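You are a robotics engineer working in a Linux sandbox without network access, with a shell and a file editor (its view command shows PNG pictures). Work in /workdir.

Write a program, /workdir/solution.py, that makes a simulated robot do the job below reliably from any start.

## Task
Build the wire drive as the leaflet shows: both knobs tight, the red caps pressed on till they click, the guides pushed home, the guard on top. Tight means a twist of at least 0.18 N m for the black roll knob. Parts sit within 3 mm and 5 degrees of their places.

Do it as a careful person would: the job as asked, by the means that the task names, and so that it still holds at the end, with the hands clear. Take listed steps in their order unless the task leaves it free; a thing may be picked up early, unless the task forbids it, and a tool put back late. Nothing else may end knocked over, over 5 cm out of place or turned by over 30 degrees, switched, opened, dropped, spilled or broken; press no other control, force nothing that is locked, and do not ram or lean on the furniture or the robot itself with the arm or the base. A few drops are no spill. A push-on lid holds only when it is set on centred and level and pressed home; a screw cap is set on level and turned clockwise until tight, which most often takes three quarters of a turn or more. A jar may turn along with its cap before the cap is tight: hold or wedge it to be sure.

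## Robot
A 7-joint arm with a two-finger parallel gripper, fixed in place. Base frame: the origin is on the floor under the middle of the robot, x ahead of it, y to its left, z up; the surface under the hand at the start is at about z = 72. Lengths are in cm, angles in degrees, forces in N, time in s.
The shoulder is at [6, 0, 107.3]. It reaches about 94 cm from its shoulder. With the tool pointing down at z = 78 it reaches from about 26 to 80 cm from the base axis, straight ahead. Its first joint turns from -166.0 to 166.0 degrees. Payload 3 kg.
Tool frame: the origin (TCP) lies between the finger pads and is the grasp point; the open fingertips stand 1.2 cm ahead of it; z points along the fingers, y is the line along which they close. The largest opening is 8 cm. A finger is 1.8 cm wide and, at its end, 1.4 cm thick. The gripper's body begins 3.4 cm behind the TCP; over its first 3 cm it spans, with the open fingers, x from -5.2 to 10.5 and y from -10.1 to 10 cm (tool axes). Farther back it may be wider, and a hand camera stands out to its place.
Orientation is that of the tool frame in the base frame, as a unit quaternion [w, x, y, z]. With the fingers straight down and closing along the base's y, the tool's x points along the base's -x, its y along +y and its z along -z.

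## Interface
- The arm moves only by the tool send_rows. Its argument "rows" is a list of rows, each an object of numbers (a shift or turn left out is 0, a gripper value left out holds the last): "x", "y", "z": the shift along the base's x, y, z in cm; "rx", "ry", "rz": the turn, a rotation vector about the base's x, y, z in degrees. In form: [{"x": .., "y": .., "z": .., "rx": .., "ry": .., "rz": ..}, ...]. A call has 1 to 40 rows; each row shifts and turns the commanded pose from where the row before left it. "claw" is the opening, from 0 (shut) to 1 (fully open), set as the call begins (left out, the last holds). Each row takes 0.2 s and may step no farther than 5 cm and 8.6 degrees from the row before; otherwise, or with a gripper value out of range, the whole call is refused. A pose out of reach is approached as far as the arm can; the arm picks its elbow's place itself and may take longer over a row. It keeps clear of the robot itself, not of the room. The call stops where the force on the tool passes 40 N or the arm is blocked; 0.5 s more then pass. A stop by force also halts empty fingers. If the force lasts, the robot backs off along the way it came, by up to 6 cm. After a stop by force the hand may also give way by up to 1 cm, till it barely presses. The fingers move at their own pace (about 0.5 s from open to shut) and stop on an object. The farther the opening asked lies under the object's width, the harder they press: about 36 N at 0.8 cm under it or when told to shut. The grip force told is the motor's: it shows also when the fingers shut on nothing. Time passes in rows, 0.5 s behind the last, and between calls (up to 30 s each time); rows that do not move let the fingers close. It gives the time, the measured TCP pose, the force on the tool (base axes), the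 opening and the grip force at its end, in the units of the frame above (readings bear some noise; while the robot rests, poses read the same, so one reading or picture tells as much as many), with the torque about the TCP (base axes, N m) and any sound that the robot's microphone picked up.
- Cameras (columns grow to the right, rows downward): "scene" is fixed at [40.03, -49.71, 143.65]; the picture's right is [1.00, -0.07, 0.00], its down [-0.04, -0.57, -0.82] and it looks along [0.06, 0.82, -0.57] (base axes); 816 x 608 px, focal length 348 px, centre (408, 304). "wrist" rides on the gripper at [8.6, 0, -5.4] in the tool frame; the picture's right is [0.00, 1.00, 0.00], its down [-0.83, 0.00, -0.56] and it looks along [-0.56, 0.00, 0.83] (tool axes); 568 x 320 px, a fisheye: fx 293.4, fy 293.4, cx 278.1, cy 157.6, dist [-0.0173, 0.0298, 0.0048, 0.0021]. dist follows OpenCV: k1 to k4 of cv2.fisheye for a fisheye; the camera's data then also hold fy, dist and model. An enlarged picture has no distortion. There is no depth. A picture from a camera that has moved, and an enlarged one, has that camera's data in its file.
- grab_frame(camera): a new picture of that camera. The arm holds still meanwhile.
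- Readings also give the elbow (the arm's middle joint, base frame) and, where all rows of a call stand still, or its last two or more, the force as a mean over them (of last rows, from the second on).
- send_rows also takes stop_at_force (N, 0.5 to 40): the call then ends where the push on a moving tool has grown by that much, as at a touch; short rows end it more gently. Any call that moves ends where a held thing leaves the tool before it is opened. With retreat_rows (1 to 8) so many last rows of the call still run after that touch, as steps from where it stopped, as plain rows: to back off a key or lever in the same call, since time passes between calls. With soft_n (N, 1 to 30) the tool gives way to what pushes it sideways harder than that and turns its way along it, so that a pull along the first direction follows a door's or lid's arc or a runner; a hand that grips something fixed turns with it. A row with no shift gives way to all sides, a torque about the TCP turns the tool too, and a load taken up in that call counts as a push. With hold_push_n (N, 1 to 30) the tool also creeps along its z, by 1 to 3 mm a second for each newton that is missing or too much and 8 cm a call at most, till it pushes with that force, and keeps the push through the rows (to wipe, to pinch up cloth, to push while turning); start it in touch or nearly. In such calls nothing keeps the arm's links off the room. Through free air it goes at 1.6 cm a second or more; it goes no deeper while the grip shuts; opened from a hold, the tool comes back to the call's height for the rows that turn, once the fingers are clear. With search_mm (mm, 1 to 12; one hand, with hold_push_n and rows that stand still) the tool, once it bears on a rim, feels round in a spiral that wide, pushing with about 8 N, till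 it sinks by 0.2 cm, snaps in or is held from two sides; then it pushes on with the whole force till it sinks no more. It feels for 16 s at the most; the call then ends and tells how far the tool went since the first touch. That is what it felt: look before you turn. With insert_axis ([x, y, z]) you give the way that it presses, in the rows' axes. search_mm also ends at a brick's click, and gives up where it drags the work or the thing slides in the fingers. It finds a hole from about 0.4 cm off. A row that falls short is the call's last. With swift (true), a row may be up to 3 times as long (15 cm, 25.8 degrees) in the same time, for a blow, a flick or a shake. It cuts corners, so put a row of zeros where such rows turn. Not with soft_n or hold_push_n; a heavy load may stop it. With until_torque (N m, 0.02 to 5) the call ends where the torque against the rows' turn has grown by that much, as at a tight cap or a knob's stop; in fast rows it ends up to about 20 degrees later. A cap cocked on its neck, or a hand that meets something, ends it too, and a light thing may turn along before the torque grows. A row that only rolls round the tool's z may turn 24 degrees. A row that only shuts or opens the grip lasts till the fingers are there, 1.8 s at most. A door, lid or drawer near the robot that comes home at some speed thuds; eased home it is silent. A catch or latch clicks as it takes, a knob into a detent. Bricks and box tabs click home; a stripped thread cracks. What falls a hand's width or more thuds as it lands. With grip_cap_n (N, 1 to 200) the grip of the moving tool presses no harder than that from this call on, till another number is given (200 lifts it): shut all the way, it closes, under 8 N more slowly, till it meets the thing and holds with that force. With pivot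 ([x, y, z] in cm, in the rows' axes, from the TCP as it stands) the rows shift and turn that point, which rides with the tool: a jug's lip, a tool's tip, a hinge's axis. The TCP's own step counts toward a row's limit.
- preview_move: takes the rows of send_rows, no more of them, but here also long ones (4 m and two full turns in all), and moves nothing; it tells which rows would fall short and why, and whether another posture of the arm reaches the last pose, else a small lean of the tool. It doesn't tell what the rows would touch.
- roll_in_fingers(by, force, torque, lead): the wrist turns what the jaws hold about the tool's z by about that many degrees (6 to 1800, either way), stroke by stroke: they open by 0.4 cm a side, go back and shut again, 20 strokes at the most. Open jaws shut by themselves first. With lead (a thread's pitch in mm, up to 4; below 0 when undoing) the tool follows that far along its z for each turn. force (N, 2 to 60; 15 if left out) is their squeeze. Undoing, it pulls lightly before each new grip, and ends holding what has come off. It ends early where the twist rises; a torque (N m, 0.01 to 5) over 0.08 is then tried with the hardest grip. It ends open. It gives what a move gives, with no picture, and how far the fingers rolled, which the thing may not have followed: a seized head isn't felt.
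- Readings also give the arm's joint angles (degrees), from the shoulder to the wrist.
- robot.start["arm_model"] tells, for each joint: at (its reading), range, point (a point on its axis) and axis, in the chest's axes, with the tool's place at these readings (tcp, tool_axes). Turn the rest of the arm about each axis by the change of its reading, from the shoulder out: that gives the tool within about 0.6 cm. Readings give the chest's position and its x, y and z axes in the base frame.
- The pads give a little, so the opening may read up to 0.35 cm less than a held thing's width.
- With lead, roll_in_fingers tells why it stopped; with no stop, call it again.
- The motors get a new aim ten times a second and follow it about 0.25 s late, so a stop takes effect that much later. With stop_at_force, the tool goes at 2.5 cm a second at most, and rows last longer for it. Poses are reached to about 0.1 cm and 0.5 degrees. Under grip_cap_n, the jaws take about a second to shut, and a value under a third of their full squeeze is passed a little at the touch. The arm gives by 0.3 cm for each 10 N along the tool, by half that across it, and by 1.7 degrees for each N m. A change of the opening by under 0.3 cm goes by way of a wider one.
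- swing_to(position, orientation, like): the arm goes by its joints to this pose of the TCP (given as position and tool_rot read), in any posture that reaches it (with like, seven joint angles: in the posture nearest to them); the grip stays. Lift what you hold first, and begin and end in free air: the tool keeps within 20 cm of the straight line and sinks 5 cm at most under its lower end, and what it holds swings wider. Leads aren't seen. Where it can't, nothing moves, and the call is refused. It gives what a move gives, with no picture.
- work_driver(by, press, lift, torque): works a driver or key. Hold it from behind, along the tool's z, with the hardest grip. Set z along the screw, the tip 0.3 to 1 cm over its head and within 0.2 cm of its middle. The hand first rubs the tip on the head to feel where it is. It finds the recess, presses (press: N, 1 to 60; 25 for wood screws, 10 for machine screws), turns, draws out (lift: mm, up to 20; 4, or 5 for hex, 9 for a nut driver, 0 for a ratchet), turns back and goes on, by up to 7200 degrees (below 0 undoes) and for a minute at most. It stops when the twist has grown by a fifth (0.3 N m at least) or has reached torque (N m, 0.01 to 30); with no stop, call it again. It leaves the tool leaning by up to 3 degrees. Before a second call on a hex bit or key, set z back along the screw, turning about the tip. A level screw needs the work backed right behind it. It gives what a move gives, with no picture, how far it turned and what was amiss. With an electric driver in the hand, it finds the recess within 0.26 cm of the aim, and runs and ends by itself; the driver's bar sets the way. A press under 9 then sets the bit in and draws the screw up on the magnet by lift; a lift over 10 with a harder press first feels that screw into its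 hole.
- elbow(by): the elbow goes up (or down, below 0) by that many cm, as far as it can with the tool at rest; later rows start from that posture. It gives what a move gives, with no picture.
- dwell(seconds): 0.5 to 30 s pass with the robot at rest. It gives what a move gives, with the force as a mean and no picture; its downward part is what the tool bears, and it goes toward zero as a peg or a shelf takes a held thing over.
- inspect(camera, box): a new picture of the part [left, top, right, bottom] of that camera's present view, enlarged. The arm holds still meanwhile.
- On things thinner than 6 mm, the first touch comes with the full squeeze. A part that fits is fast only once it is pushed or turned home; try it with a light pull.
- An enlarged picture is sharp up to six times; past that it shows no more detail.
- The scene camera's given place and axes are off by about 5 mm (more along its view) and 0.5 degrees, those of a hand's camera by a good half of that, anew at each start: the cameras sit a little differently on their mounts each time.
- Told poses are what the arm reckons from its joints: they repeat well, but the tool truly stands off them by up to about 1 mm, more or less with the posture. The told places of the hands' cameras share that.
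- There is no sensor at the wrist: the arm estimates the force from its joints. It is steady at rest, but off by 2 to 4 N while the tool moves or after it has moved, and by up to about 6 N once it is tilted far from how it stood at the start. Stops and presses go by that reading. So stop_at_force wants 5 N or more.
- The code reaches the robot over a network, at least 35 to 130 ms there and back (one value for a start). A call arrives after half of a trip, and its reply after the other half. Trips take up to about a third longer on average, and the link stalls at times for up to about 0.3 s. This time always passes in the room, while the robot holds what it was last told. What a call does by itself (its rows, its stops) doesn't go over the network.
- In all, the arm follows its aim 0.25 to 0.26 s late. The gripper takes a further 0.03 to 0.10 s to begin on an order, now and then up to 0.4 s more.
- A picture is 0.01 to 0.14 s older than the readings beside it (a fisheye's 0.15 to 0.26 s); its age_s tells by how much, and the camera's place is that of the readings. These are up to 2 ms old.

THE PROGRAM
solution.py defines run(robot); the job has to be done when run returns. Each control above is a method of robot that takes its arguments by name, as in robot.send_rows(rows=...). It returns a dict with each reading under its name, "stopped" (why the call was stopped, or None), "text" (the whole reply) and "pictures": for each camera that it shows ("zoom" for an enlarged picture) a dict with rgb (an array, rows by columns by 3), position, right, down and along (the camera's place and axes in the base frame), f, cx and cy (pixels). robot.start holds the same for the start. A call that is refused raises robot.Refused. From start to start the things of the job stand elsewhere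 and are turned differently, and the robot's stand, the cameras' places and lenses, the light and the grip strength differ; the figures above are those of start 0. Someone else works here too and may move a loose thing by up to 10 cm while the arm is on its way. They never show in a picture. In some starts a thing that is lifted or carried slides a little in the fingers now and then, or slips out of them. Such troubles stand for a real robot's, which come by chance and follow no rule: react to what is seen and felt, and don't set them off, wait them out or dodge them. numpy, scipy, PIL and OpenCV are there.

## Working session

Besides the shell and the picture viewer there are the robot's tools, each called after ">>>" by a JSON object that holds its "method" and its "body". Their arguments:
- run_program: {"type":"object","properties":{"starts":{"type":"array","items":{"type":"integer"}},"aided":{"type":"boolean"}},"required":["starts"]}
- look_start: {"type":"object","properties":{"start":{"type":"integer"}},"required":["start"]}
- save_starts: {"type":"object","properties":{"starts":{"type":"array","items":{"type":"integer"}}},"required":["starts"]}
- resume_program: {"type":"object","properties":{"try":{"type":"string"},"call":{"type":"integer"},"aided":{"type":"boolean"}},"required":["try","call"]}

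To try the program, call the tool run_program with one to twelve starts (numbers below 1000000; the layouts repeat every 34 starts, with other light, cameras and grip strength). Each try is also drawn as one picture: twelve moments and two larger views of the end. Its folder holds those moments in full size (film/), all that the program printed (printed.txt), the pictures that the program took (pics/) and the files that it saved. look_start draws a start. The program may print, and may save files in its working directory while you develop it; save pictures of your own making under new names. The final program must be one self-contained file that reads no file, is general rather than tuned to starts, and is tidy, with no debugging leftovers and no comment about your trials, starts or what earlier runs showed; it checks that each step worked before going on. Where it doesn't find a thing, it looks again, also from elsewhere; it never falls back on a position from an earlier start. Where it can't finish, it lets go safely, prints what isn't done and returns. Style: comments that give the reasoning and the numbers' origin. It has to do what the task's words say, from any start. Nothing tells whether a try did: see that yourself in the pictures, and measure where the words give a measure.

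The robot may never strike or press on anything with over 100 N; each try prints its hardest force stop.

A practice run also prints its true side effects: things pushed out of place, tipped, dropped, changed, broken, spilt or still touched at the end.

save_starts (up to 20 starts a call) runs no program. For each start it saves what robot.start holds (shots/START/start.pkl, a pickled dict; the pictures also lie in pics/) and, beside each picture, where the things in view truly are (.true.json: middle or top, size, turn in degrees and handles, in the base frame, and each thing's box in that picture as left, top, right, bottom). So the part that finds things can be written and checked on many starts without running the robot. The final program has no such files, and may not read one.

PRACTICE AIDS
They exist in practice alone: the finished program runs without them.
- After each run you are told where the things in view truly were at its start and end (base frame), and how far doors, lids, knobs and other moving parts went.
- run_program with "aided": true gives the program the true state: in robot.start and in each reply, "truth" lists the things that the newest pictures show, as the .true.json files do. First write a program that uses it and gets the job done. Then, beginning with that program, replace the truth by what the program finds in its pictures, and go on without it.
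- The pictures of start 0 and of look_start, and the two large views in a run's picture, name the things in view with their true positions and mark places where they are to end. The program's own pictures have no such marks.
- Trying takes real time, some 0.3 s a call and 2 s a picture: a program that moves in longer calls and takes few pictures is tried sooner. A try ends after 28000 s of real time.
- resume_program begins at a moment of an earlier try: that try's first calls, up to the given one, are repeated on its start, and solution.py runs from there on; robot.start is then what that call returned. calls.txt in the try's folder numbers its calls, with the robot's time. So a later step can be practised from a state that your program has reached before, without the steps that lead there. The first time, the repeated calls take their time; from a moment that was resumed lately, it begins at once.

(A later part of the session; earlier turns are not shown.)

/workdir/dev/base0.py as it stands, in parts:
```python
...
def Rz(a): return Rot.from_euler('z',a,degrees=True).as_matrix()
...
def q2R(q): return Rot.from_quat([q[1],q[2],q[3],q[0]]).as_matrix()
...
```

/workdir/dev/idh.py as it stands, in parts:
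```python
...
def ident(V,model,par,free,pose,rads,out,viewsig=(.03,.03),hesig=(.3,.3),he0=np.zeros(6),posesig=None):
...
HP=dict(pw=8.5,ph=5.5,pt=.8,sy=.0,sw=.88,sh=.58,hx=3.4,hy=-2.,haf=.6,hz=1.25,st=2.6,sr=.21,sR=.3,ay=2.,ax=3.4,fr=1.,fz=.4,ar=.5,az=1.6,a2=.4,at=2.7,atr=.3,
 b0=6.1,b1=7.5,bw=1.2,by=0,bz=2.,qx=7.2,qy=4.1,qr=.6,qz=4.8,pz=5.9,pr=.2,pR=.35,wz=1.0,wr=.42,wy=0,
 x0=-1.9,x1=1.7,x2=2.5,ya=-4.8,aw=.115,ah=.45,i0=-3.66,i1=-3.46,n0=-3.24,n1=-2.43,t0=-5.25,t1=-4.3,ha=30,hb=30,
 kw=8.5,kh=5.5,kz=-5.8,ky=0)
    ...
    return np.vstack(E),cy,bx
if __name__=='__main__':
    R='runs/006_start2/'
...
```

>>> {"method": "run_program", "body": {"starts": [36,37,42,44,46,52], "aided": true}}

```text
start 36: the program ran to its end; ended at 79 s after 62 calls; force stops 0; side effects: none; picture: runs/008_start36/film.png
truly, at the start (base frame, cm): wire drive housing middle [53.6, 22.1, 78.1], turned -46.0 degrees; brass thrust washer middle [21.4, 34.3, 74.2], turned -48.0 degrees; blue drive roll middle [39.3, 17.1, 72.6], turned 117.0 degrees; black pressure roll middle [43.8, 5.6, 72.6], turned 100.0 degrees; brass thrust washer middle [27.1, 28.1, 74.2], turned -48.0 degrees; blue drive roll middle [60.3, 35.0, 72.6], turned -47.0 degrees; black pressure roll middle [54.2, -5.9, 72.6], turned -80.0 degrees; white inlet guide middle [36.5, 47.5, 73.9], turned 42.0 degrees; brass outlet guide middle [62.2, 3.7, 73.9], turned -135.0 degrees; brass guide block middle [42.8, 56.6, 73.9], turned 59.0 degrees; amber guard middle [70.0, 11.3, 75.2], turned -45.0 degrees; black roll knob middle [42.7, 37.2, 74.6], turned -19.0 degrees; red axle cap middle [58.1, -11.6, 72.7], turned -140.0 degrees; black roll knob middle [31.9, 21.4, 73.3], turned -139.0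 degrees; red axle cap middle [48.6, 7.6, 72.7], turned 37.0 degrees; guard board middle [65.1, 6.4, 73.1], turned -45.0 degrees
truly, at the end (base frame, cm): wire drive housing middle [53.6, 22.1, 78.1], turned -46.0 degrees; brass thrust washer middle [21.4, 34.3, 74.2], turned -48.0 degrees; blue drive roll middle [39.3, 17.1, 72.6], turned 117.0 degrees; black pressure roll middle [43.8, 5.6, 72.6], turned 100.0 degrees; brass thrust washer middle [27.1, 28.1, 74.2], turned -48.0 degrees; blue drive roll middle [60.3, 35.0, 72.6], turned -47.0 degrees; black pressure roll middle [54.2, -5.9, 72.6], turned -80.0 degrees; white inlet guide middle [36.5, 47.5, 73.9], turned 42.0 degrees; brass outlet guide middle [62.2, 3.7, 73.9], turned -135.0 degrees; brass guide block middle [42.8, 56.6, 73.9], turned 59.0 degrees; amber guard middle [70.0, 11.3, 75.2], turned -45.0 degrees; black roll knob middle [42.7, 37.2, 74.6], turned -19.0 degrees; red axle cap middle [58.1, -11.6, 72.7], turned -140.0 degrees; black roll knob middle [31.9, 21.4, 73.3], turned -139.0 degrees; red axle cap middle [48.6, 7.6, 72.7], turned 37.0 degrees; roll board middle [31.6, 37.9, 73.3], turned -48.0 degrees

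start 37: the program ran to its end; ended at 83 s after 62 calls; force stops 0; side effects: none; picture: runs/008_start37/film.png
truly, at the start (base frame, cm): wire drive housing middle [19.6, 57.2, 78.1], turned -24.0 degrees; brass thrust washer middle [-11.9, 40.6, 74.2], turned 1.0 degrees; blue drive roll middle [-17.4, 42.4, 73.3], turned -26.0 degrees; black pressure roll middle [33.7, 37.2, 73.8], turned 167.0 degrees; brass thrust washer middle [-3.5, 40.7, 74.2], turned 1.0 degrees; blue drive roll middle [-1.0, 55.7, 73.8], turned 91.0 degrees; black pressure roll middle [34.7, 66.8, 72.6], turned -95.0 degrees; white inlet guide middle [-11.8, 60.7, 73.9], turned 90.0 degrees; brass outlet guide middle [41.3, 46.6, 73.9], turned -90.0 degrees; brass guide block middle [15.5, 38.2, 73.9], turned 69.0 degrees; amber guard middle [41.5, 57.5, 75.2], turned 0.0 degrees; black roll knob middle [-5.3, 49.5, 74.6], turned -168.0 degrees; red axle cap middle [19.6, 41.2, 72.7], turned -126.0 degrees; black roll knob middle [-1.2, 33.4, 73.2], turned -180.0 degrees; red axle cap middle [42.0, 37.7, 73.9], turned 149.0 degrees; roll board middle [-7.8, 50.7, 73.3], turned 1.0 degrees
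truly, at the end (base frame, cm): wire drive housing middle [19.6, 57.2, 78.1], turned -24.0 degrees; brass thrust washer middle [-11.9, 40.6, 74.2], turned 1.0 degrees; blue drive roll middle [-17.4, 42.4, 73.3], turned -26.0 degrees; black pressure roll middle [33.7, 37.2, 73.8], turned 167.0 degrees; brass thrust washer middle [-3.5, 40.7, 74.2], turned 1.0 degrees; blue drive roll middle [-1.0, 55.7, 73.8], turned 91.0 degrees; black pressure roll middle [34.7, 66.8, 72.6], turned -95.0 degrees; white inlet guide middle [-11.8, 60.7, 73.9], turned 90.0 degrees; brass outlet guide middle [41.3, 46.6, 73.9], turned -90.0 degrees; brass guide block middle [15.5, 38.2, 73.9], turned 69.0 degrees; amber guard middle [41.5, 57.5, 75.2], turned 0.0 degrees; black roll knob middle [-5.3, 49.5, 74.6], turned -168.0 degrees; red axle cap middle [19.6, 41.2, 72.7], turned -126.0 degrees; black roll knob middle [-1.2, 33.4, 73.2], turned -180.0 degrees; red axle cap middle [42.0, 37.7, 73.9], turned 149.0 degrees; roll board middle [-7.8, 50.7, 73.3], turned 1.0 degrees

start 42: the program ran to its end; ended at 83 s after 60 calls; force stops 0; side effects: none; picture: runs/008_start42/film.png
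truly, at the start (base frame, cm): wire drive housing middle [25.3, 54.6, 78.1], turned 0.0 degrees; brass thrust washer middle [-2.7, 40.5, 74.2], turned 0.0 degrees; blue drive roll middle [-6.6, 53.3, 73.8], turned -57.0 degrees; black pressure roll middle [34.5, 36.0, 72.6], turned -170.0 degrees; brass thrust washer middle [5.7, 40.5, 74.2], turned 0.0 degrees; blue drive roll middle [5.6, 57.1, 73.8], turned -177.0 degrees; black pressure roll middle [39.1, 46.4, 73.8], turned -49.0 degrees; white inlet guide middle [-2.3, 60.6, 73.9], turned 90.0 degrees; brass outlet guide middle [46.3, 46.6, 73.9], turned -90.0 degrees; brass guide block middle [12.1, 36.6, 73.9], turned 178.0 degrees; amber guard middle [46.5, 57.5, 75.2], turned 0.0 degrees; black roll knob middle [0.0, 56.4, 74.6], turned -76.0 degrees; red axle cap middle [55.5, 35.3, 72.9], turned 20.0 degrees; black roll knob middle [12.5, 62.9, 73.4], turned -5.0 degrees; red axle cap middle [46.7, 32.9, 72.7], turned -84.0 degrees; roll board middle [1.5, 50.5, 73.3], turned 0.0 degrees
truly, at the end (base frame, cm): wire drive housing middle [25.3, 54.6, 78.1], turned 0.0 degrees; brass thrust washer middle [-2.7, 40.5, 74.2], turned 0.0 degrees; blue drive roll middle [-6.6, 53.3, 73.8], turned -57.0 degrees; black pressure roll middle [34.5, 36.0, 72.6], turned -170.0 degrees; brass thrust washer middle [5.7, 40.5, 74.2], turned 0.0 degrees; blue drive roll middle [5.6, 57.1, 73.8], turned -177.0 degrees; black pressure roll middle [39.1, 46.4, 73.8], turned -49.0 degrees; white inlet guide middle [-2.3, 60.6, 73.9], turned 90.0 degrees; brass outlet guide middle [46.3, 46.6, 73.9], turned -90.0 degrees; brass guide block middle [12.1, 36.6, 73.9], turned 178.0 degrees; amber guard middle [46.5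, 57.5, 75.2], turned 0.0 degrees; black roll knob middle [0.0, 56.4, 74.6], turned -76.0 degrees; red axle cap middle [55.5, 35.3, 72.9], turned 20.0 degrees; black roll knob middle [12.5, 62.9, 73.4], turned -5.0 degrees; red axle cap middle [46.7, 32.9, 72.7], turned -84.0 degrees; roll board middle [1.5, 50.5, 73.3], turned 0.0 degrees

start 44: the program ran to its end; ended at 81 s after 64 calls; force stops 0; side effects: none; picture: runs/008_start44/film.png
truly, at the start (base frame, cm): wire drive housing middle [14.3, 59.2, 78.1], turned -11.0 degrees; brass thrust washer middle [-12.7, 50.5, 74.2], turned 0.0 degrees; blue drive roll middle [-8.2, 64.1, 73.8], turned -38.0 degrees; black pressure roll middle [25.3, 76.9, 72.6], turned 8.0 degrees; brass thrust washer middle [-4.3, 50.5, 74.2], turned 0.0 degrees; blue drive roll middle [-17.4, 76.5, 72.6], turned 72.0 degrees; black pressure roll middle [36.9, 47.0, 73.5], turned 178.0 degrees; white inlet guide middle [-12.3, 70.6, 73.9], turned 90.0 degrees; brass outlet guide middle [37.0, 57.1, 73.9], turned -92.0 degrees; brass guide block middle [0.6, 46.0, 73.9], turned -171.0 degrees; amber guard middle [37.6, 68.0, 75.2], turned -2.0 degrees; black roll knob middle [4.3, 49.8, 73.3], turned 87.0 degrees; red axle cap middle [26.5, 45.7, 72.7], turned -75.0 degrees; black roll knob middle [12.0, 76.2, 73.4], turned 121.0 degrees; red axle cap middle [42.9, 43.6, 72.7], turned 70.0 degrees; roll board middle [-8.5, 60.5, 73.3], turned 0.0 degrees
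truly, at the end (base frame, cm): wire drive housing middle [14.3, 59.2, 78.1], turned -11.0 degrees; brass thrust washer middle [-12.7, 50.5, 74.2], turned 0.0 degrees; blue drive roll middle [-8.2, 64.1, 73.8], turned -38.0 degrees; black pressure roll middle [25.3, 76.9, 72.6], turned 8.0 degrees; brass thrust washer middle [-4.3, 50.5, 74.2], turned 0.0 degrees; blue drive roll middle [-17.4, 76.5, 72.6], turned 72.0 degrees; black pressure roll middle [36.9, 47.0, 73.5], turned 178.0 degrees; white inlet guide middle [-12.3, 70.6, 73.9], turned 90.0 degrees; brass outlet guide middle [37.0, 57.1, 73.9], turned -92.0 degrees; brass guide block middle [0.6, 46.0, 73.9], turned -171.0 degrees; amber guard middle [37.6, 68.0, 75.2], turned -2.0 degrees; black roll knob middle [4.3, 49.8, 73.3], turned 87.0 degrees; red axle cap middle [26.5, 45.7, 72.7], turned -75.0 degrees; black roll knob middle [12.0, 76.2, 73.4], turned 121.0 degrees; red axle cap middle [42.9, 43.6, 72.7], turned 70.0 degrees; roll board middle [-8.5, 60.5, 73.3], turned 0.0 degrees

start 46: the program ran to its end; ended at 76 s after 58 calls; force stops 0; side effects: none; picture: runs/008_start46/film.png
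truly, at the start (base frame, cm): wire drive housing middle [24.0, 53.5, 78.1], turned 0.0 degrees; brass thrust washer middle [-2.5, 39.3, 74.2], turned -2.0 degrees; blue drive roll middle [16.1, 33.8, 72.6], turned -150.0 degrees; black pressure roll middle [50.7, 35.4, 72.6], turned -127.0 degrees; brass thrust washer middle [5.9, 39.0, 74.2], turned -2.0 degrees; blue drive roll middle [1.8, 51.6, 73.8], turned -103.0 degrees; black pressure roll middle [25.4, 40.5, 72.6], turned -47.0 degrees; white inlet guide middle [-1.4, 59.3, 73.9], turned 88.0 degrees; brass outlet guide middle [46.9, 47.5, 73.9], turned -92.0 degrees; brass guide block middle [13.4, 52.7, 72.5], turned 63.0 degrees; amber guard middle [47.5, 58.4, 75.2], turned -2.0 degrees; black roll knob middle [-0.7, 67.0, 73.4], turned -98.0 degrees; red axle cap middle [27.4, 65.9, 72.7], turned -83.0 degrees; black roll knob middle [2.6, 33.7, 73.4], turned -122.0 degrees; red axle cap middle [35.6, 57.2, 72.7], turned -158.0 degrees; guard board middle [47.2, 51.4, 73.1], turned -2.0 degrees
truly, at the end (base frame, cm): wire drive housing middle [24.0, 53.5, 78.1], turned 0.0 degrees; brass thrust washer middle [-2.5, 39.3, 74.2], turned -2.0 degrees; blue drive roll middle [16.1, 33.8, 72.6], turned -150.0 degrees; black pressure roll middle [50.7, 35.4, 72.6], turned -127.0 degrees; brass thrust washer middle [5.9, 39.0, 74.2], turned -2.0 degrees; blue drive roll middle [1.8, 51.6, 73.8], turned -103.0 degrees; black pressure roll middle [25.4, 40.5, 72.6], turned -47.0 degrees; white inlet guide middle [-1.4, 59.3, 73.9], turned 88.0 degrees; brass outlet guide middle [46.9, 47.5, 73.9], turned -92.0 degrees; brass guide block middle [13.4, 52.7, 72.5], turned 63.0 degrees; amber guard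 middle [47.5, 58.4, 75.2], turned -2.0 degrees; black roll knob middle [-0.7, 67.0, 73.4], turned -98.0 degrees; red axle cap middle [27.4, 65.9, 72.7], turned -83.0 degrees; black roll knob middle [2.6, 33.7, 73.4], turned -122.0 degrees; red axle cap middle [35.6, 57.2, 72.7], turned -158.0 degrees; roll board middle [2.0, 49.1, 73.3], turned -2.0 degrees

start 52: the program ran to its end; ended at 78 s after 60 calls; force stops 0; side effects: none; picture: runs/008_start52/film.png
truly, at the start (base frame, cm): wire drive housing middle [53.5, 29.9, 78.1], turned -40.0 degrees; brass thrust washer middle [26.7, 37.6, 74.2], turned -45.0 degrees; blue drive roll middle [33.1, 49.5, 73.8], turned 71.0 degrees; black pressure roll middle [42.5, 18.0, 72.6], turned 41.0 degrees; brass thrust washer middle [32.7, 31.7, 74.2], turned -45.0 degrees; blue drive roll middle [29.7, 24.9, 72.6], turned -63.0 degrees; black pressure roll middle [64.5, 0.9, 73.8], turned 110.0 degrees; white inlet guide middle [41.2, 51.6, 73.9], turned 45.0 degrees; brass outlet guide middle [66.6, 12.0, 73.9], turned -144.0 degrees; brass guide block middle [45.0, 60.1, 73.9], turned 131.0 degrees; amber guard middle [75.5, 18.2, 75.2], turned -54.0 degrees; black roll knob middle [53.9, 52.0, 73.8], turned 146.0 degrees; red axle cap middle [51.7, 7.7, 72.7], turned 137.0 degrees; black roll knob middle [39.1, 22.7, 73.4], turned -92.0 degrees; red axle cap middle [68.2, 4.6, 73.9], turned -19.0 degrees; roll board middle [36.8, 41.7, 73.3], turned -45.0 degrees
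truly, at the end (base frame, cm): wire drive housing middle [53.5, 29.9, 78.1], turned -40.0 degrees; brass thrust washer middle [26.7, 37.6, 74.2], turned -45.0 degrees; blue drive roll middle [33.1, 49.5, 73.8], turned 71.0 degrees; black pressure roll middle [42.5, 18.0, 72.6], turned 41.0 degrees; brass thrust washer middle [32.7, 31.7, 74.2], turned -45.0 degrees; blue drive roll middle [29.7, 24.9, 72.6], turned -63.0 degrees; black pressure roll middle [64.5, 0.9, 73.8], turned 110.0 degrees; white inlet guide middle [41.2, 51.6, 73.9], turned 45.0 degrees; brass outlet guide middle [66.6, 12.0, 73.9], turned -144.0 degrees; brass guide block middle [45.0, 60.1, 73.9], turned 131.0 degrees; amber guard middle [75.5, 18.2, 75.2], turned -54.0 degrees; black roll knob middle [53.9, 52.0, 73.8], turned 146.0 degrees; red axle cap middle [51.7, 7.7, 72.7], turned 137.0 degrees; black roll knob middle [39.1, 22.7, 73.4], turned -92.0 degrees; red axle cap middle [68.2, 4.6, 73.9], turned -19.0 degrees; roll board middle [36.8, 41.7, 73.3], turned -45.0 degrees
```

```bash
cd /workdir; for r in $(ls -d runs/* | tail -6); do echo $r; cat $r/printed.txt | cut -c1-200; done
```

```text
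runs/008_start36
runs/008_start37
runs/008_start42
runs/008_start44
runs/008_start46
runs/008_start52
```

```bash
cd /workdir; mkdir -p data; for s in 36 37 42 44 46 52; do cp runs/008_start$s/data.pkl data/$s.pkl; done
cat > dev/show.py <<'E'
import sys,pickle,cv2,numpy as np
def tile(ims,nc,out,sz=None):
    if sz: ims=[cv2.resize(i,None,fx=sz/i.shape[1],fy=sz/i.shape[1],interpolation=cv2.INTER_AREA) for i in ims]
    h=max(i.shape[0] for i in ims); w=max(i.shape[1] for i in ims)
    ims=[cv2.copyMakeBorder(i,0,h-i.shape[0],0,w-i.shape[1],0) for i in ims]
    while len(ims)%nc: ims.append(np.zeros_like(ims[0]))
    cv2.imwrite(out,np.vstack([np.hstack(ims[i:i+nc]) for i in range(0,len(ims),nc)])[...,::-1])
def label(im,t,s=.6):
    im=np.ascontiguousarray(im).copy(); cv2.putText(im,t,(4,int(28*s)),0,s,(255,0,0),1 if s<.8 else 2); return im
if __name__=='__main__':
    ims=[]
    for a in sys.argv[3:]:
        s,ks=a.split(':'); D=pickle.load(open(f'/workdir/data/{s}.pkl','rb'))
        for k in ks.split(','): ims.append(label(D[k]['rgb'],s+k))
    tile(ims,int(sys.argv[1]),'/workdir/v/a.png',int(sys.argv[2]))
E
python3 dev/show.py 4 450 36:f4 37:f4 52:f4 52:f8 44:s0,s1,s2,s3,s4,s5 52:s1,s2
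```

```text
(no output)
```

View /workdir/v/a.png

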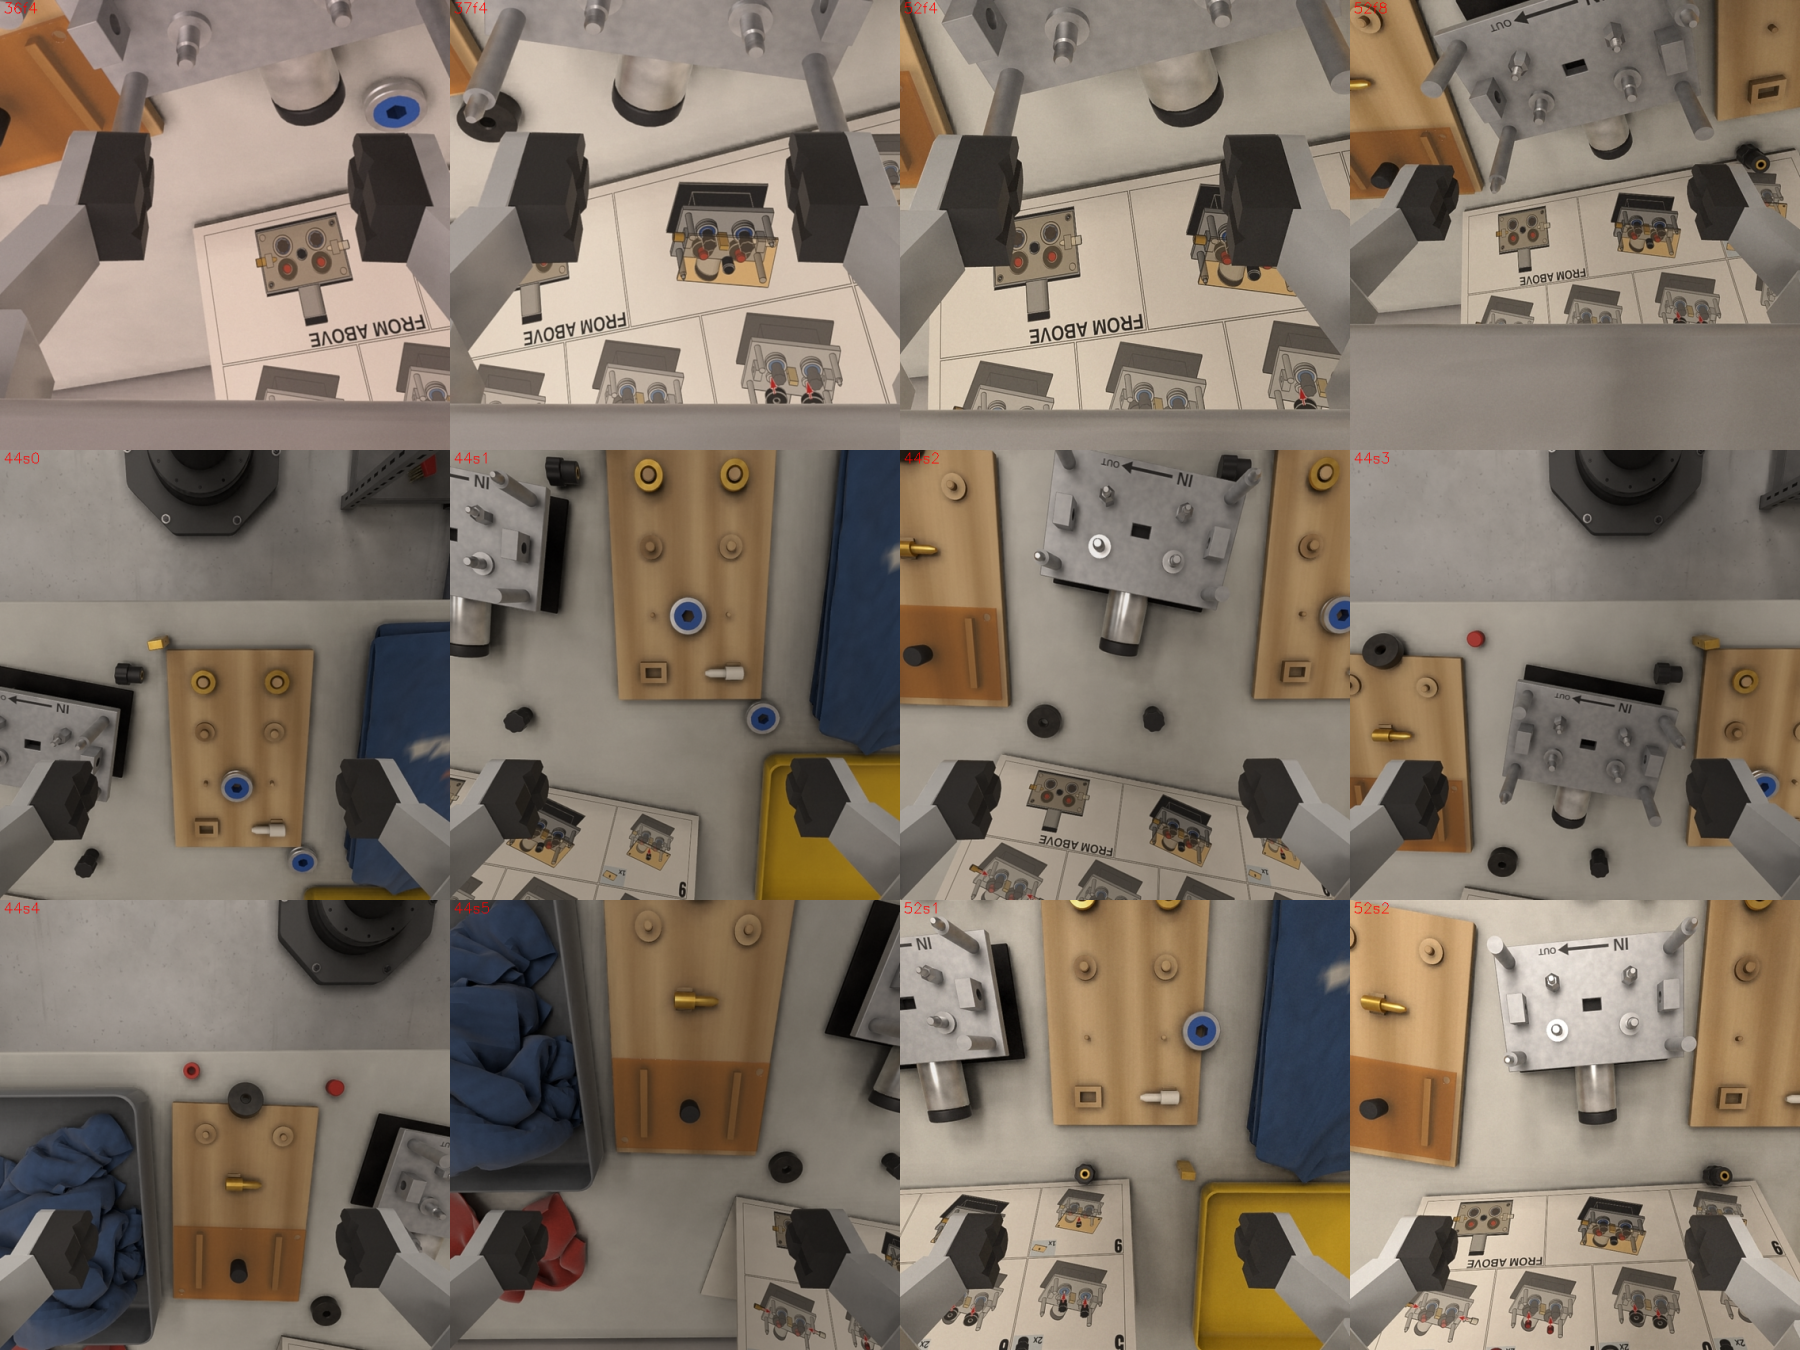

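```bash
cd /workdir; cat > dev/idf.py <<'E'
import sys; sys.path.insert(0,'dev')
from idh import *
np.set_printoptions(suppress=True,precision=3,linewidth=150)
HP.update(ph=5.5,pt=1.0,sw=.835,sh=.535,hy=-2.03,hz=1.33,sr=.18,ay=2.03,az=1.7,at=2.48,atr=.29,b0=6.0,b1=7.4,bz=2.15,qy=4.2,qz=5.,pz=6.,pr=.175,wr=.46,x0=-1.79,x1=1.82,x2=2.68,ya=-4.807,aw=.117,ah=.482,i0=-3.70,i1=-3.5,n0=-3.23,n1=-2.43,t0=-5.26,t1=-4.32,kh=6.1,kw=8.5,kz=-5.8)
HE={}
import io,contextlib
for s in [36,37,42,44,46,52]:
    D=pickle.load(open(f'data/{s}.pkl','rb')); H=[t for t in D['truth'] if 'housing' in t['name']][0]
    o=np.array(H['centre'])+Rz(H['yaw'])@[0,-2.85,.1]
    V=[D[k] for k in ['h0','h1','h2','h3'] if k in D]
    b=io.StringIO()
    with contextlib.redirect_stdout(b):
        x,v=ident(V,hmodel,HP,[],[*o,H['yaw']],[14,10,8,6,4],'i')
        x,v=ident(V,hmodel,HP,[k for k in HP if k not in('pw','qx','qy')],x[:4],[6,4,3,3],'i',he0=x[4:10])
    HE[s]=x[4:10]; P=eval(b.getvalue().splitlines()[-1]); HE[s,'P']=P
    c=D['start']['pictures']['wrist']; R0=q2R(D['start']['tool_rot'])
    print(s,x[:4],x[4:10],'told',R0.T@(c['position']-D['start']['position']), 'viewres',abs(v[:,:3]).max().round(3))
Ps=[HE[k] for k in HE if isinstance(k,tuple)]
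print(' '.join(f"{k}={np.median([p[k] for p in Ps]):.3f}({np.std([p[k] for p in Ps])*1000:.0f})" for k in Ps[0]))
pickle.dump(HE,open('data/he.pk','wb'))
E
python3 dev/idf.py
```

```text
36 [ 51.572  20.142  78.063 -45.986] [ 0.3   -0.298  0.009 -0.146 -0.47   0.064] told [ 8.639  0.12  -5.367] viewres 0.01
37 [ 18.443  54.649  77.712 -23.491] [ 0.264 -0.085 -0.005  0.069 -0.095  0.022] told [ 8.67  0.11 -5.41] viewres 0.008
42 [25.438 51.701 78.204 -0.341] [ 0.3   -0.07  -0.001  0.142 -0.123  0.013] told [ 8.54   0.013 -5.35 ] viewres 0.016
44 [ 13.765  56.281  77.994 -11.023] [-0.182  0.208 -0.01  -0.092  0.17  -0.032] told [ 8.6  -0.07 -5.36] viewres 0.023
46 [23.943 50.685 78.483 -0.098] [-0.137 -0.215  0.005  0.332 -0.001  0.051] told [ 8.63  0.11 -5.39] viewres 0.015
52 [ 51.518  27.682  77.792 -40.226] [ 0.331  0.083  0.011 -0.017  0.098 -0.008] told [ 8.731  0.013 -5.393] viewres 0.021
ph=5.479(12) pt=1.026(41) sy=0.002(9) sw=0.847(13) sh=0.540(9) hx=3.402(14) hy=-2.029(4) haf=0.599(1) hz=1.338(10) st=2.586(7) sr=0.183(1) sR=0.299(4) ay=2.032(15) ax=3.402(19) fr=1.000(4) fz=0.383(8) ar=0.488(6) az=1.764(22) a2=0.402(3) at=2.467(14) atr=0.293(2) b0=6.012(7) b1=7.389(2) bw=1.184(5) by=-0.005(6) bz=2.157(13) qr=0.597(4) qz=4.989(8) pz=5.997(14) pr=0.175(2) pR=0.349(4) wz=0.998(7) wr=0.464(5) wy=-0.003(9) x0=-1.788(16) x1=1.812(19) x2=2.696(8) ya=-4.803(5) aw=0.123(5) ah=0.480(8) i0=-3.500(31) i1=-3.495(34) n0=-3.277(74) n1=-2.463(52) t0=-5.263(38) t1=-4.312(6) ha=30.004(4) hb=29.998(2) kw=8.506(27) kh=6.010(20) kz=-5.792(37) ky=-0.010(33)
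```

```bash
cd /workdir && ls -la . src dev data && cat dev/build.sh && cat src/00_head.py src/10_geometry.py
```

```text
.:
total 64
drwxr-xr-x 10 agent agent  4096 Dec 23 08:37 .
drwxr-xr-x 22 root  root   4096 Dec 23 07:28 ..
drwxr-xr-x  2 agent agent  4096 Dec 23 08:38 data
drwxr-xr-x  2 agent agent  4096 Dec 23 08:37 dev
drwxr-xr-x  2 agent agent  4096 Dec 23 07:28 pics
drwxr-xr-x 13 agent agent  4096 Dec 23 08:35 runs
drwxr-xr-x 36 agent agent  4096 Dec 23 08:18 shots
-rw-r--r--  1 agent agent 19314 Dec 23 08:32 solution.py
drwxr-xr-x  2 agent agent  4096 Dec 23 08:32 src
drwxr-xr-x  3 agent agent  4096 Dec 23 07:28 start0
drwxr-xr-x  2 agent agent  4096 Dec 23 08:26 v

data:
total 185072
drwxr-xr-x  2 agent agent     4096 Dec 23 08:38 .
drwxr-xr-x 10 agent agent     4096 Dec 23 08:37 ..
-rw-r--r--  1 agent agent 32063666 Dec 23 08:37 36.pkl
-rw-r--r--  1 agent agent 32063667 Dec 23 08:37 37.pkl
-rw-r--r--  1 agent agent 31095161 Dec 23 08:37 42.pkl
-rw-r--r--  1 agent agent 33032181 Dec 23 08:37 44.pkl
-rw-r--r--  1 agent agent 30126660 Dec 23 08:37 46.pkl
-rw-r--r--  1 agent agent 31095174 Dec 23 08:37 52.pkl
-rw-r--r--  1 agent agent     4254 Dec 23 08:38 he.pk

dev:
total 96
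drwxr-xr-x  2 agent agent  4096 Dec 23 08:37 .
drwxr-xr-x 10 agent agent  4096 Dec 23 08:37 ..
-rw-r--r--  1 agent agent  3367 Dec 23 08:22 base0.py
-rwxr-xr-x  1 agent agent   147 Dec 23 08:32 build.sh
-rw-r--r--  1 agent agent  2503 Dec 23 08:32 collect.py
-rw-r--r--  1 agent agent   913 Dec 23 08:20 e1.py
-rw-r--r--  1 agent agent  1237 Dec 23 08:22 e2.py
-rw-r--r--  1 agent agent  1751 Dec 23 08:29 e3.py
-rw-r--r--  1 agent agent   600 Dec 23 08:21 grid.py
-rw-r--r--  1 agent agent  1351 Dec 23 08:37 idf.py
-rw-r--r--  1 agent agent  7726 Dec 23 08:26 idh.py
-rw-r--r--  1 agent agent 16811 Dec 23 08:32 lib.py
-rw-r--r--  1 agent agent   764 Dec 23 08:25 m1.py
-rw-r--r--  1 agent agent  4080 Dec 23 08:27 m2.py
-rw-r--r--  1 agent agent   572 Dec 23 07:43 mont.py
-rw-r--r--  1 agent agent   776 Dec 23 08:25 ortho0.py
-rw-r--r--  1 agent agent   885 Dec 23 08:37 show.py
-rw-r--r--  1 agent agent  1071 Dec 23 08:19 tab.py
-rw-r--r--  1 agent agent   805 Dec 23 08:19 tab2.py

src:
total 32
drwxr-xr-x  2 agent agent 4096 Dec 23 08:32 .
drwxr-xr-x 10 agent agent 4096 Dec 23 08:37 ..
-rw-r--r--  1 agent agent  167 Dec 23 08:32 00_head.py
-rw-r--r--  1 agent agent 5725 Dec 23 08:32 10_geometry.py
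-rw-r--r--  1 agent agent 3709 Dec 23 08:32 20_view.py
-rw-r--r--  1 agent agent 7210 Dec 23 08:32 50_arm.py
#!/bin/bash
cd /workdir; cat src/*.py "$@" > solution.py; cat src/*.py > dev/lib.py; python3 -c "import ast;ast.parse(open('solution.py').read())"
"""Builds the wire drive in the leaflet's order."""

from functools import cached_property

import cv2
import numpy as np
from scipy.spatial.transform import Rotation


# ---------------------------------------------------------------------------
# Geometry (cm and degrees throughout)
# ---------------------------------------------------------------------------

EX, EY, EZ = np.eye(3)


def turn(vector):
    """Rotation matrix of a rotation vector given in degrees."""
    return Rotation.from_rotvec(vector, degrees=True).as_matrix()


def turn_vector(matrix):
    return Rotation.from_matrix(matrix).as_rotvec(degrees=True)


def unit(v):
    return v / (np.linalg.norm(v, axis=-1, keepdims=True) + 1e-12)


def wrap(angle, period=360):
    return (angle + period / 2) % period - period / 2


def heading(v):
    return np.degrees(np.arctan2(v[1], v[0]))


def angle_between(a, b):
    return np.degrees(np.arccos(np.clip(unit(a) @ unit(b), -1, 1)))


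def shortest_turn(a, b):
    """The smallest rotation that takes direction a to direction b."""
    axis = np.cross(a, b)
    if np.linalg.norm(axis) < 1e-6:
        axis = np.cross(a, EX if abs(a[0]) < 0.9 else EY)
    return turn(unit(axis) * angle_between(a, b))


class Pose:
    """A rigid placement: pose * pose chains them, pose(points) maps points."""

    def __init__(self, p=(0, 0, 0), R=np.eye(3)):
        self.p, self.R = np.array(p, float), np.array(R, float)

    def __mul__(self, other):
        return Pose(self(other.p), self.R @ other.R)

    def __call__(self, points):
        return np.asarray(points, float) @ self.R.T + self.p

    def local(self, points):
        return (np.asarray(points, float) - self.p) @ self.R

    def inverse(self):
        return Pose(-self.p @ self.R, self.R.T)

    def shifted(self, by):
        return Pose(self.p + by, self.R)

    @property
    def axis(self):
        return self.R[:, 2]

    @property
    def yaw(self):
        return heading(self.R[:, 0])


def level(p, yaw=0.0):
    return Pose(p, turn(EZ * yaw))


class Solid:
    """A box, or a cylinder along its z, given by its middle and half sizes."""

    def __init__(self, pose, half, is_round=False):
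        self.pose, self.half, self.is_round = pose, np.array(half, float), is_round

    def placed(self, pose):
        return Solid(pose * self.pose, self.half, self.is_round)

    def distance(self, points):
        """Signed distance of points from the surface, below zero inside."""
        q = self.pose.local(points)
        if self.is_round:
            d = np.stack([np.hypot(q[..., 0], q[..., 1]), abs(q[..., 2])], -1) - self.half[1:]
        else:
            d = abs(q) - self.half
        return np.linalg.norm(np.maximum(d, 0), axis=-1) + np.minimum(d.max(-1), 0)

    def hides(self, points, eye, grow=-0.02):
        """Which points it hides from the eye. It is shrunk a little so that
        its own edges stay visible."""
        o, half = self.pose.local(points), self.half + grow
        d = unit(self.pose.local(eye) - o)
        d = np.where(abs(d) < 1e-9, 1e-9, d)
        t0, t1 = (-half - o) / d, (half - o) / d
        enter, leave = np.minimum(t0, t1), np.maximum(t0, t1)
        if self.is_round:
            a, b = (d[:, :2] ** 2).sum(1), (o[:, :2] * d[:, :2]).sum(1)
            root = np.sqrt(np.maximum(b * b - a * ((o[:, :2] ** 2).sum(1) - half[0] ** 2), 0))
            enter[:, :2], leave[:, :2] = ((-b - root) / a)[:, None], ((-b + root) / a)[:, None]
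        return np.maximum(enter.max(1), 0) < leave.min(1)

    def skin(self, spacing):
        """Points on its surface, about `spacing` apart."""
        ticks = [np.linspace(-h, h, int(np.ceil(2 * h / spacing)) + 1) for h in self.half]
        if self.is_round:
            r = self.half[0]
            walls = [ring(r, z, max(8, int(7 * r / spacing)))[:, :3] for z in ticks[2]]
            return self.pose(np.vstack(walls + [[EZ * self.half[2], -EZ * self.half[2]]]))
        grid = np.stack(np.meshgrid(*ticks), -1).reshape(-1, 3)
        return self.pose(grid[(abs(grid) > self.half - 1e-6).any(1)])


def box(x, y, z):
    """A box from its (from, to) spans along x, y and z."""
    spans = np.array([x, y, z], float)
    return Solid(Pose(spans.mean(1)), abs(spans[:, 1] - spans[:, 0]) / 2)


def cylinder(radius, z0, z1, x=0.0, y=0.0):
    return Solid(Pose([x, y, (z0 + z1) / 2]), [radius, radius, abs(z1 - z0) / 2], True)


# Edges are arrays with one row for each sample: its point, then its direction.

def line(a, b, n):
    a, b = np.array(a, float), np.array(b, float)
    along = 0.05 + 0.9 * (np.arange(n) + 0.5) / n       # corners are left out
    return np.c_[a + along[:, None] * (b - a), np.tile(unit(b - a), (n, 1))]


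def polygon(corners, z, n):
    return np.vstack([line([*a, z], [*b, z], n) for a, b in zip(corners, np.roll(corners, -1, 0))])


def rectangle(x, y, z, n):
    return polygon([(x[0], y[0]), (x[1], y[0]), (x[1], y[1]), (x[0], y[1])], z, n)


def hexagon(across_flats, z, n, x=0.0, y=0.0):
    """Its corners point along y."""
    t = np.radians(np.arange(30, 390, 60))
    return polygon(across_flats / 3 ** 0.5 * np.c_[np.cos(t), np.sin(t)] + [x, y], z, n)


def ring(radius, z, n, x=0.0, y=0.0):
    t = np.arange(n) * 2 * np.pi / n
    c, s = np.cos(t), np.sin(t)
    return np.c_[x + radius * c, y + radius * s, z + 0 * t, -s, c, 0 * t]


def flanks(eye, radius, z0, z1, n, x=0.0, y=0.0):
    """The two lines along which an upright cylinder's wall turns from the eye."""
    d = eye[:2] - [x, y]
    towards, spread = np.arctan2(d[1], d[0]), np.arccos(min(1, radius / (np.hypot(*d) + 1e-9)))
    feet = [(x + radius * np.cos(t), y + radius * np.sin(t)) for t in (towards - spread, towards + spread)]
    return np.vstack([line([*foot, z0], [*foot, z1], n) for foot in feet])


def moved_edges(pose, edges):
    return np.c_[pose(edges[:, :3]), edges[:, 3:] @ pose.R.T]
```

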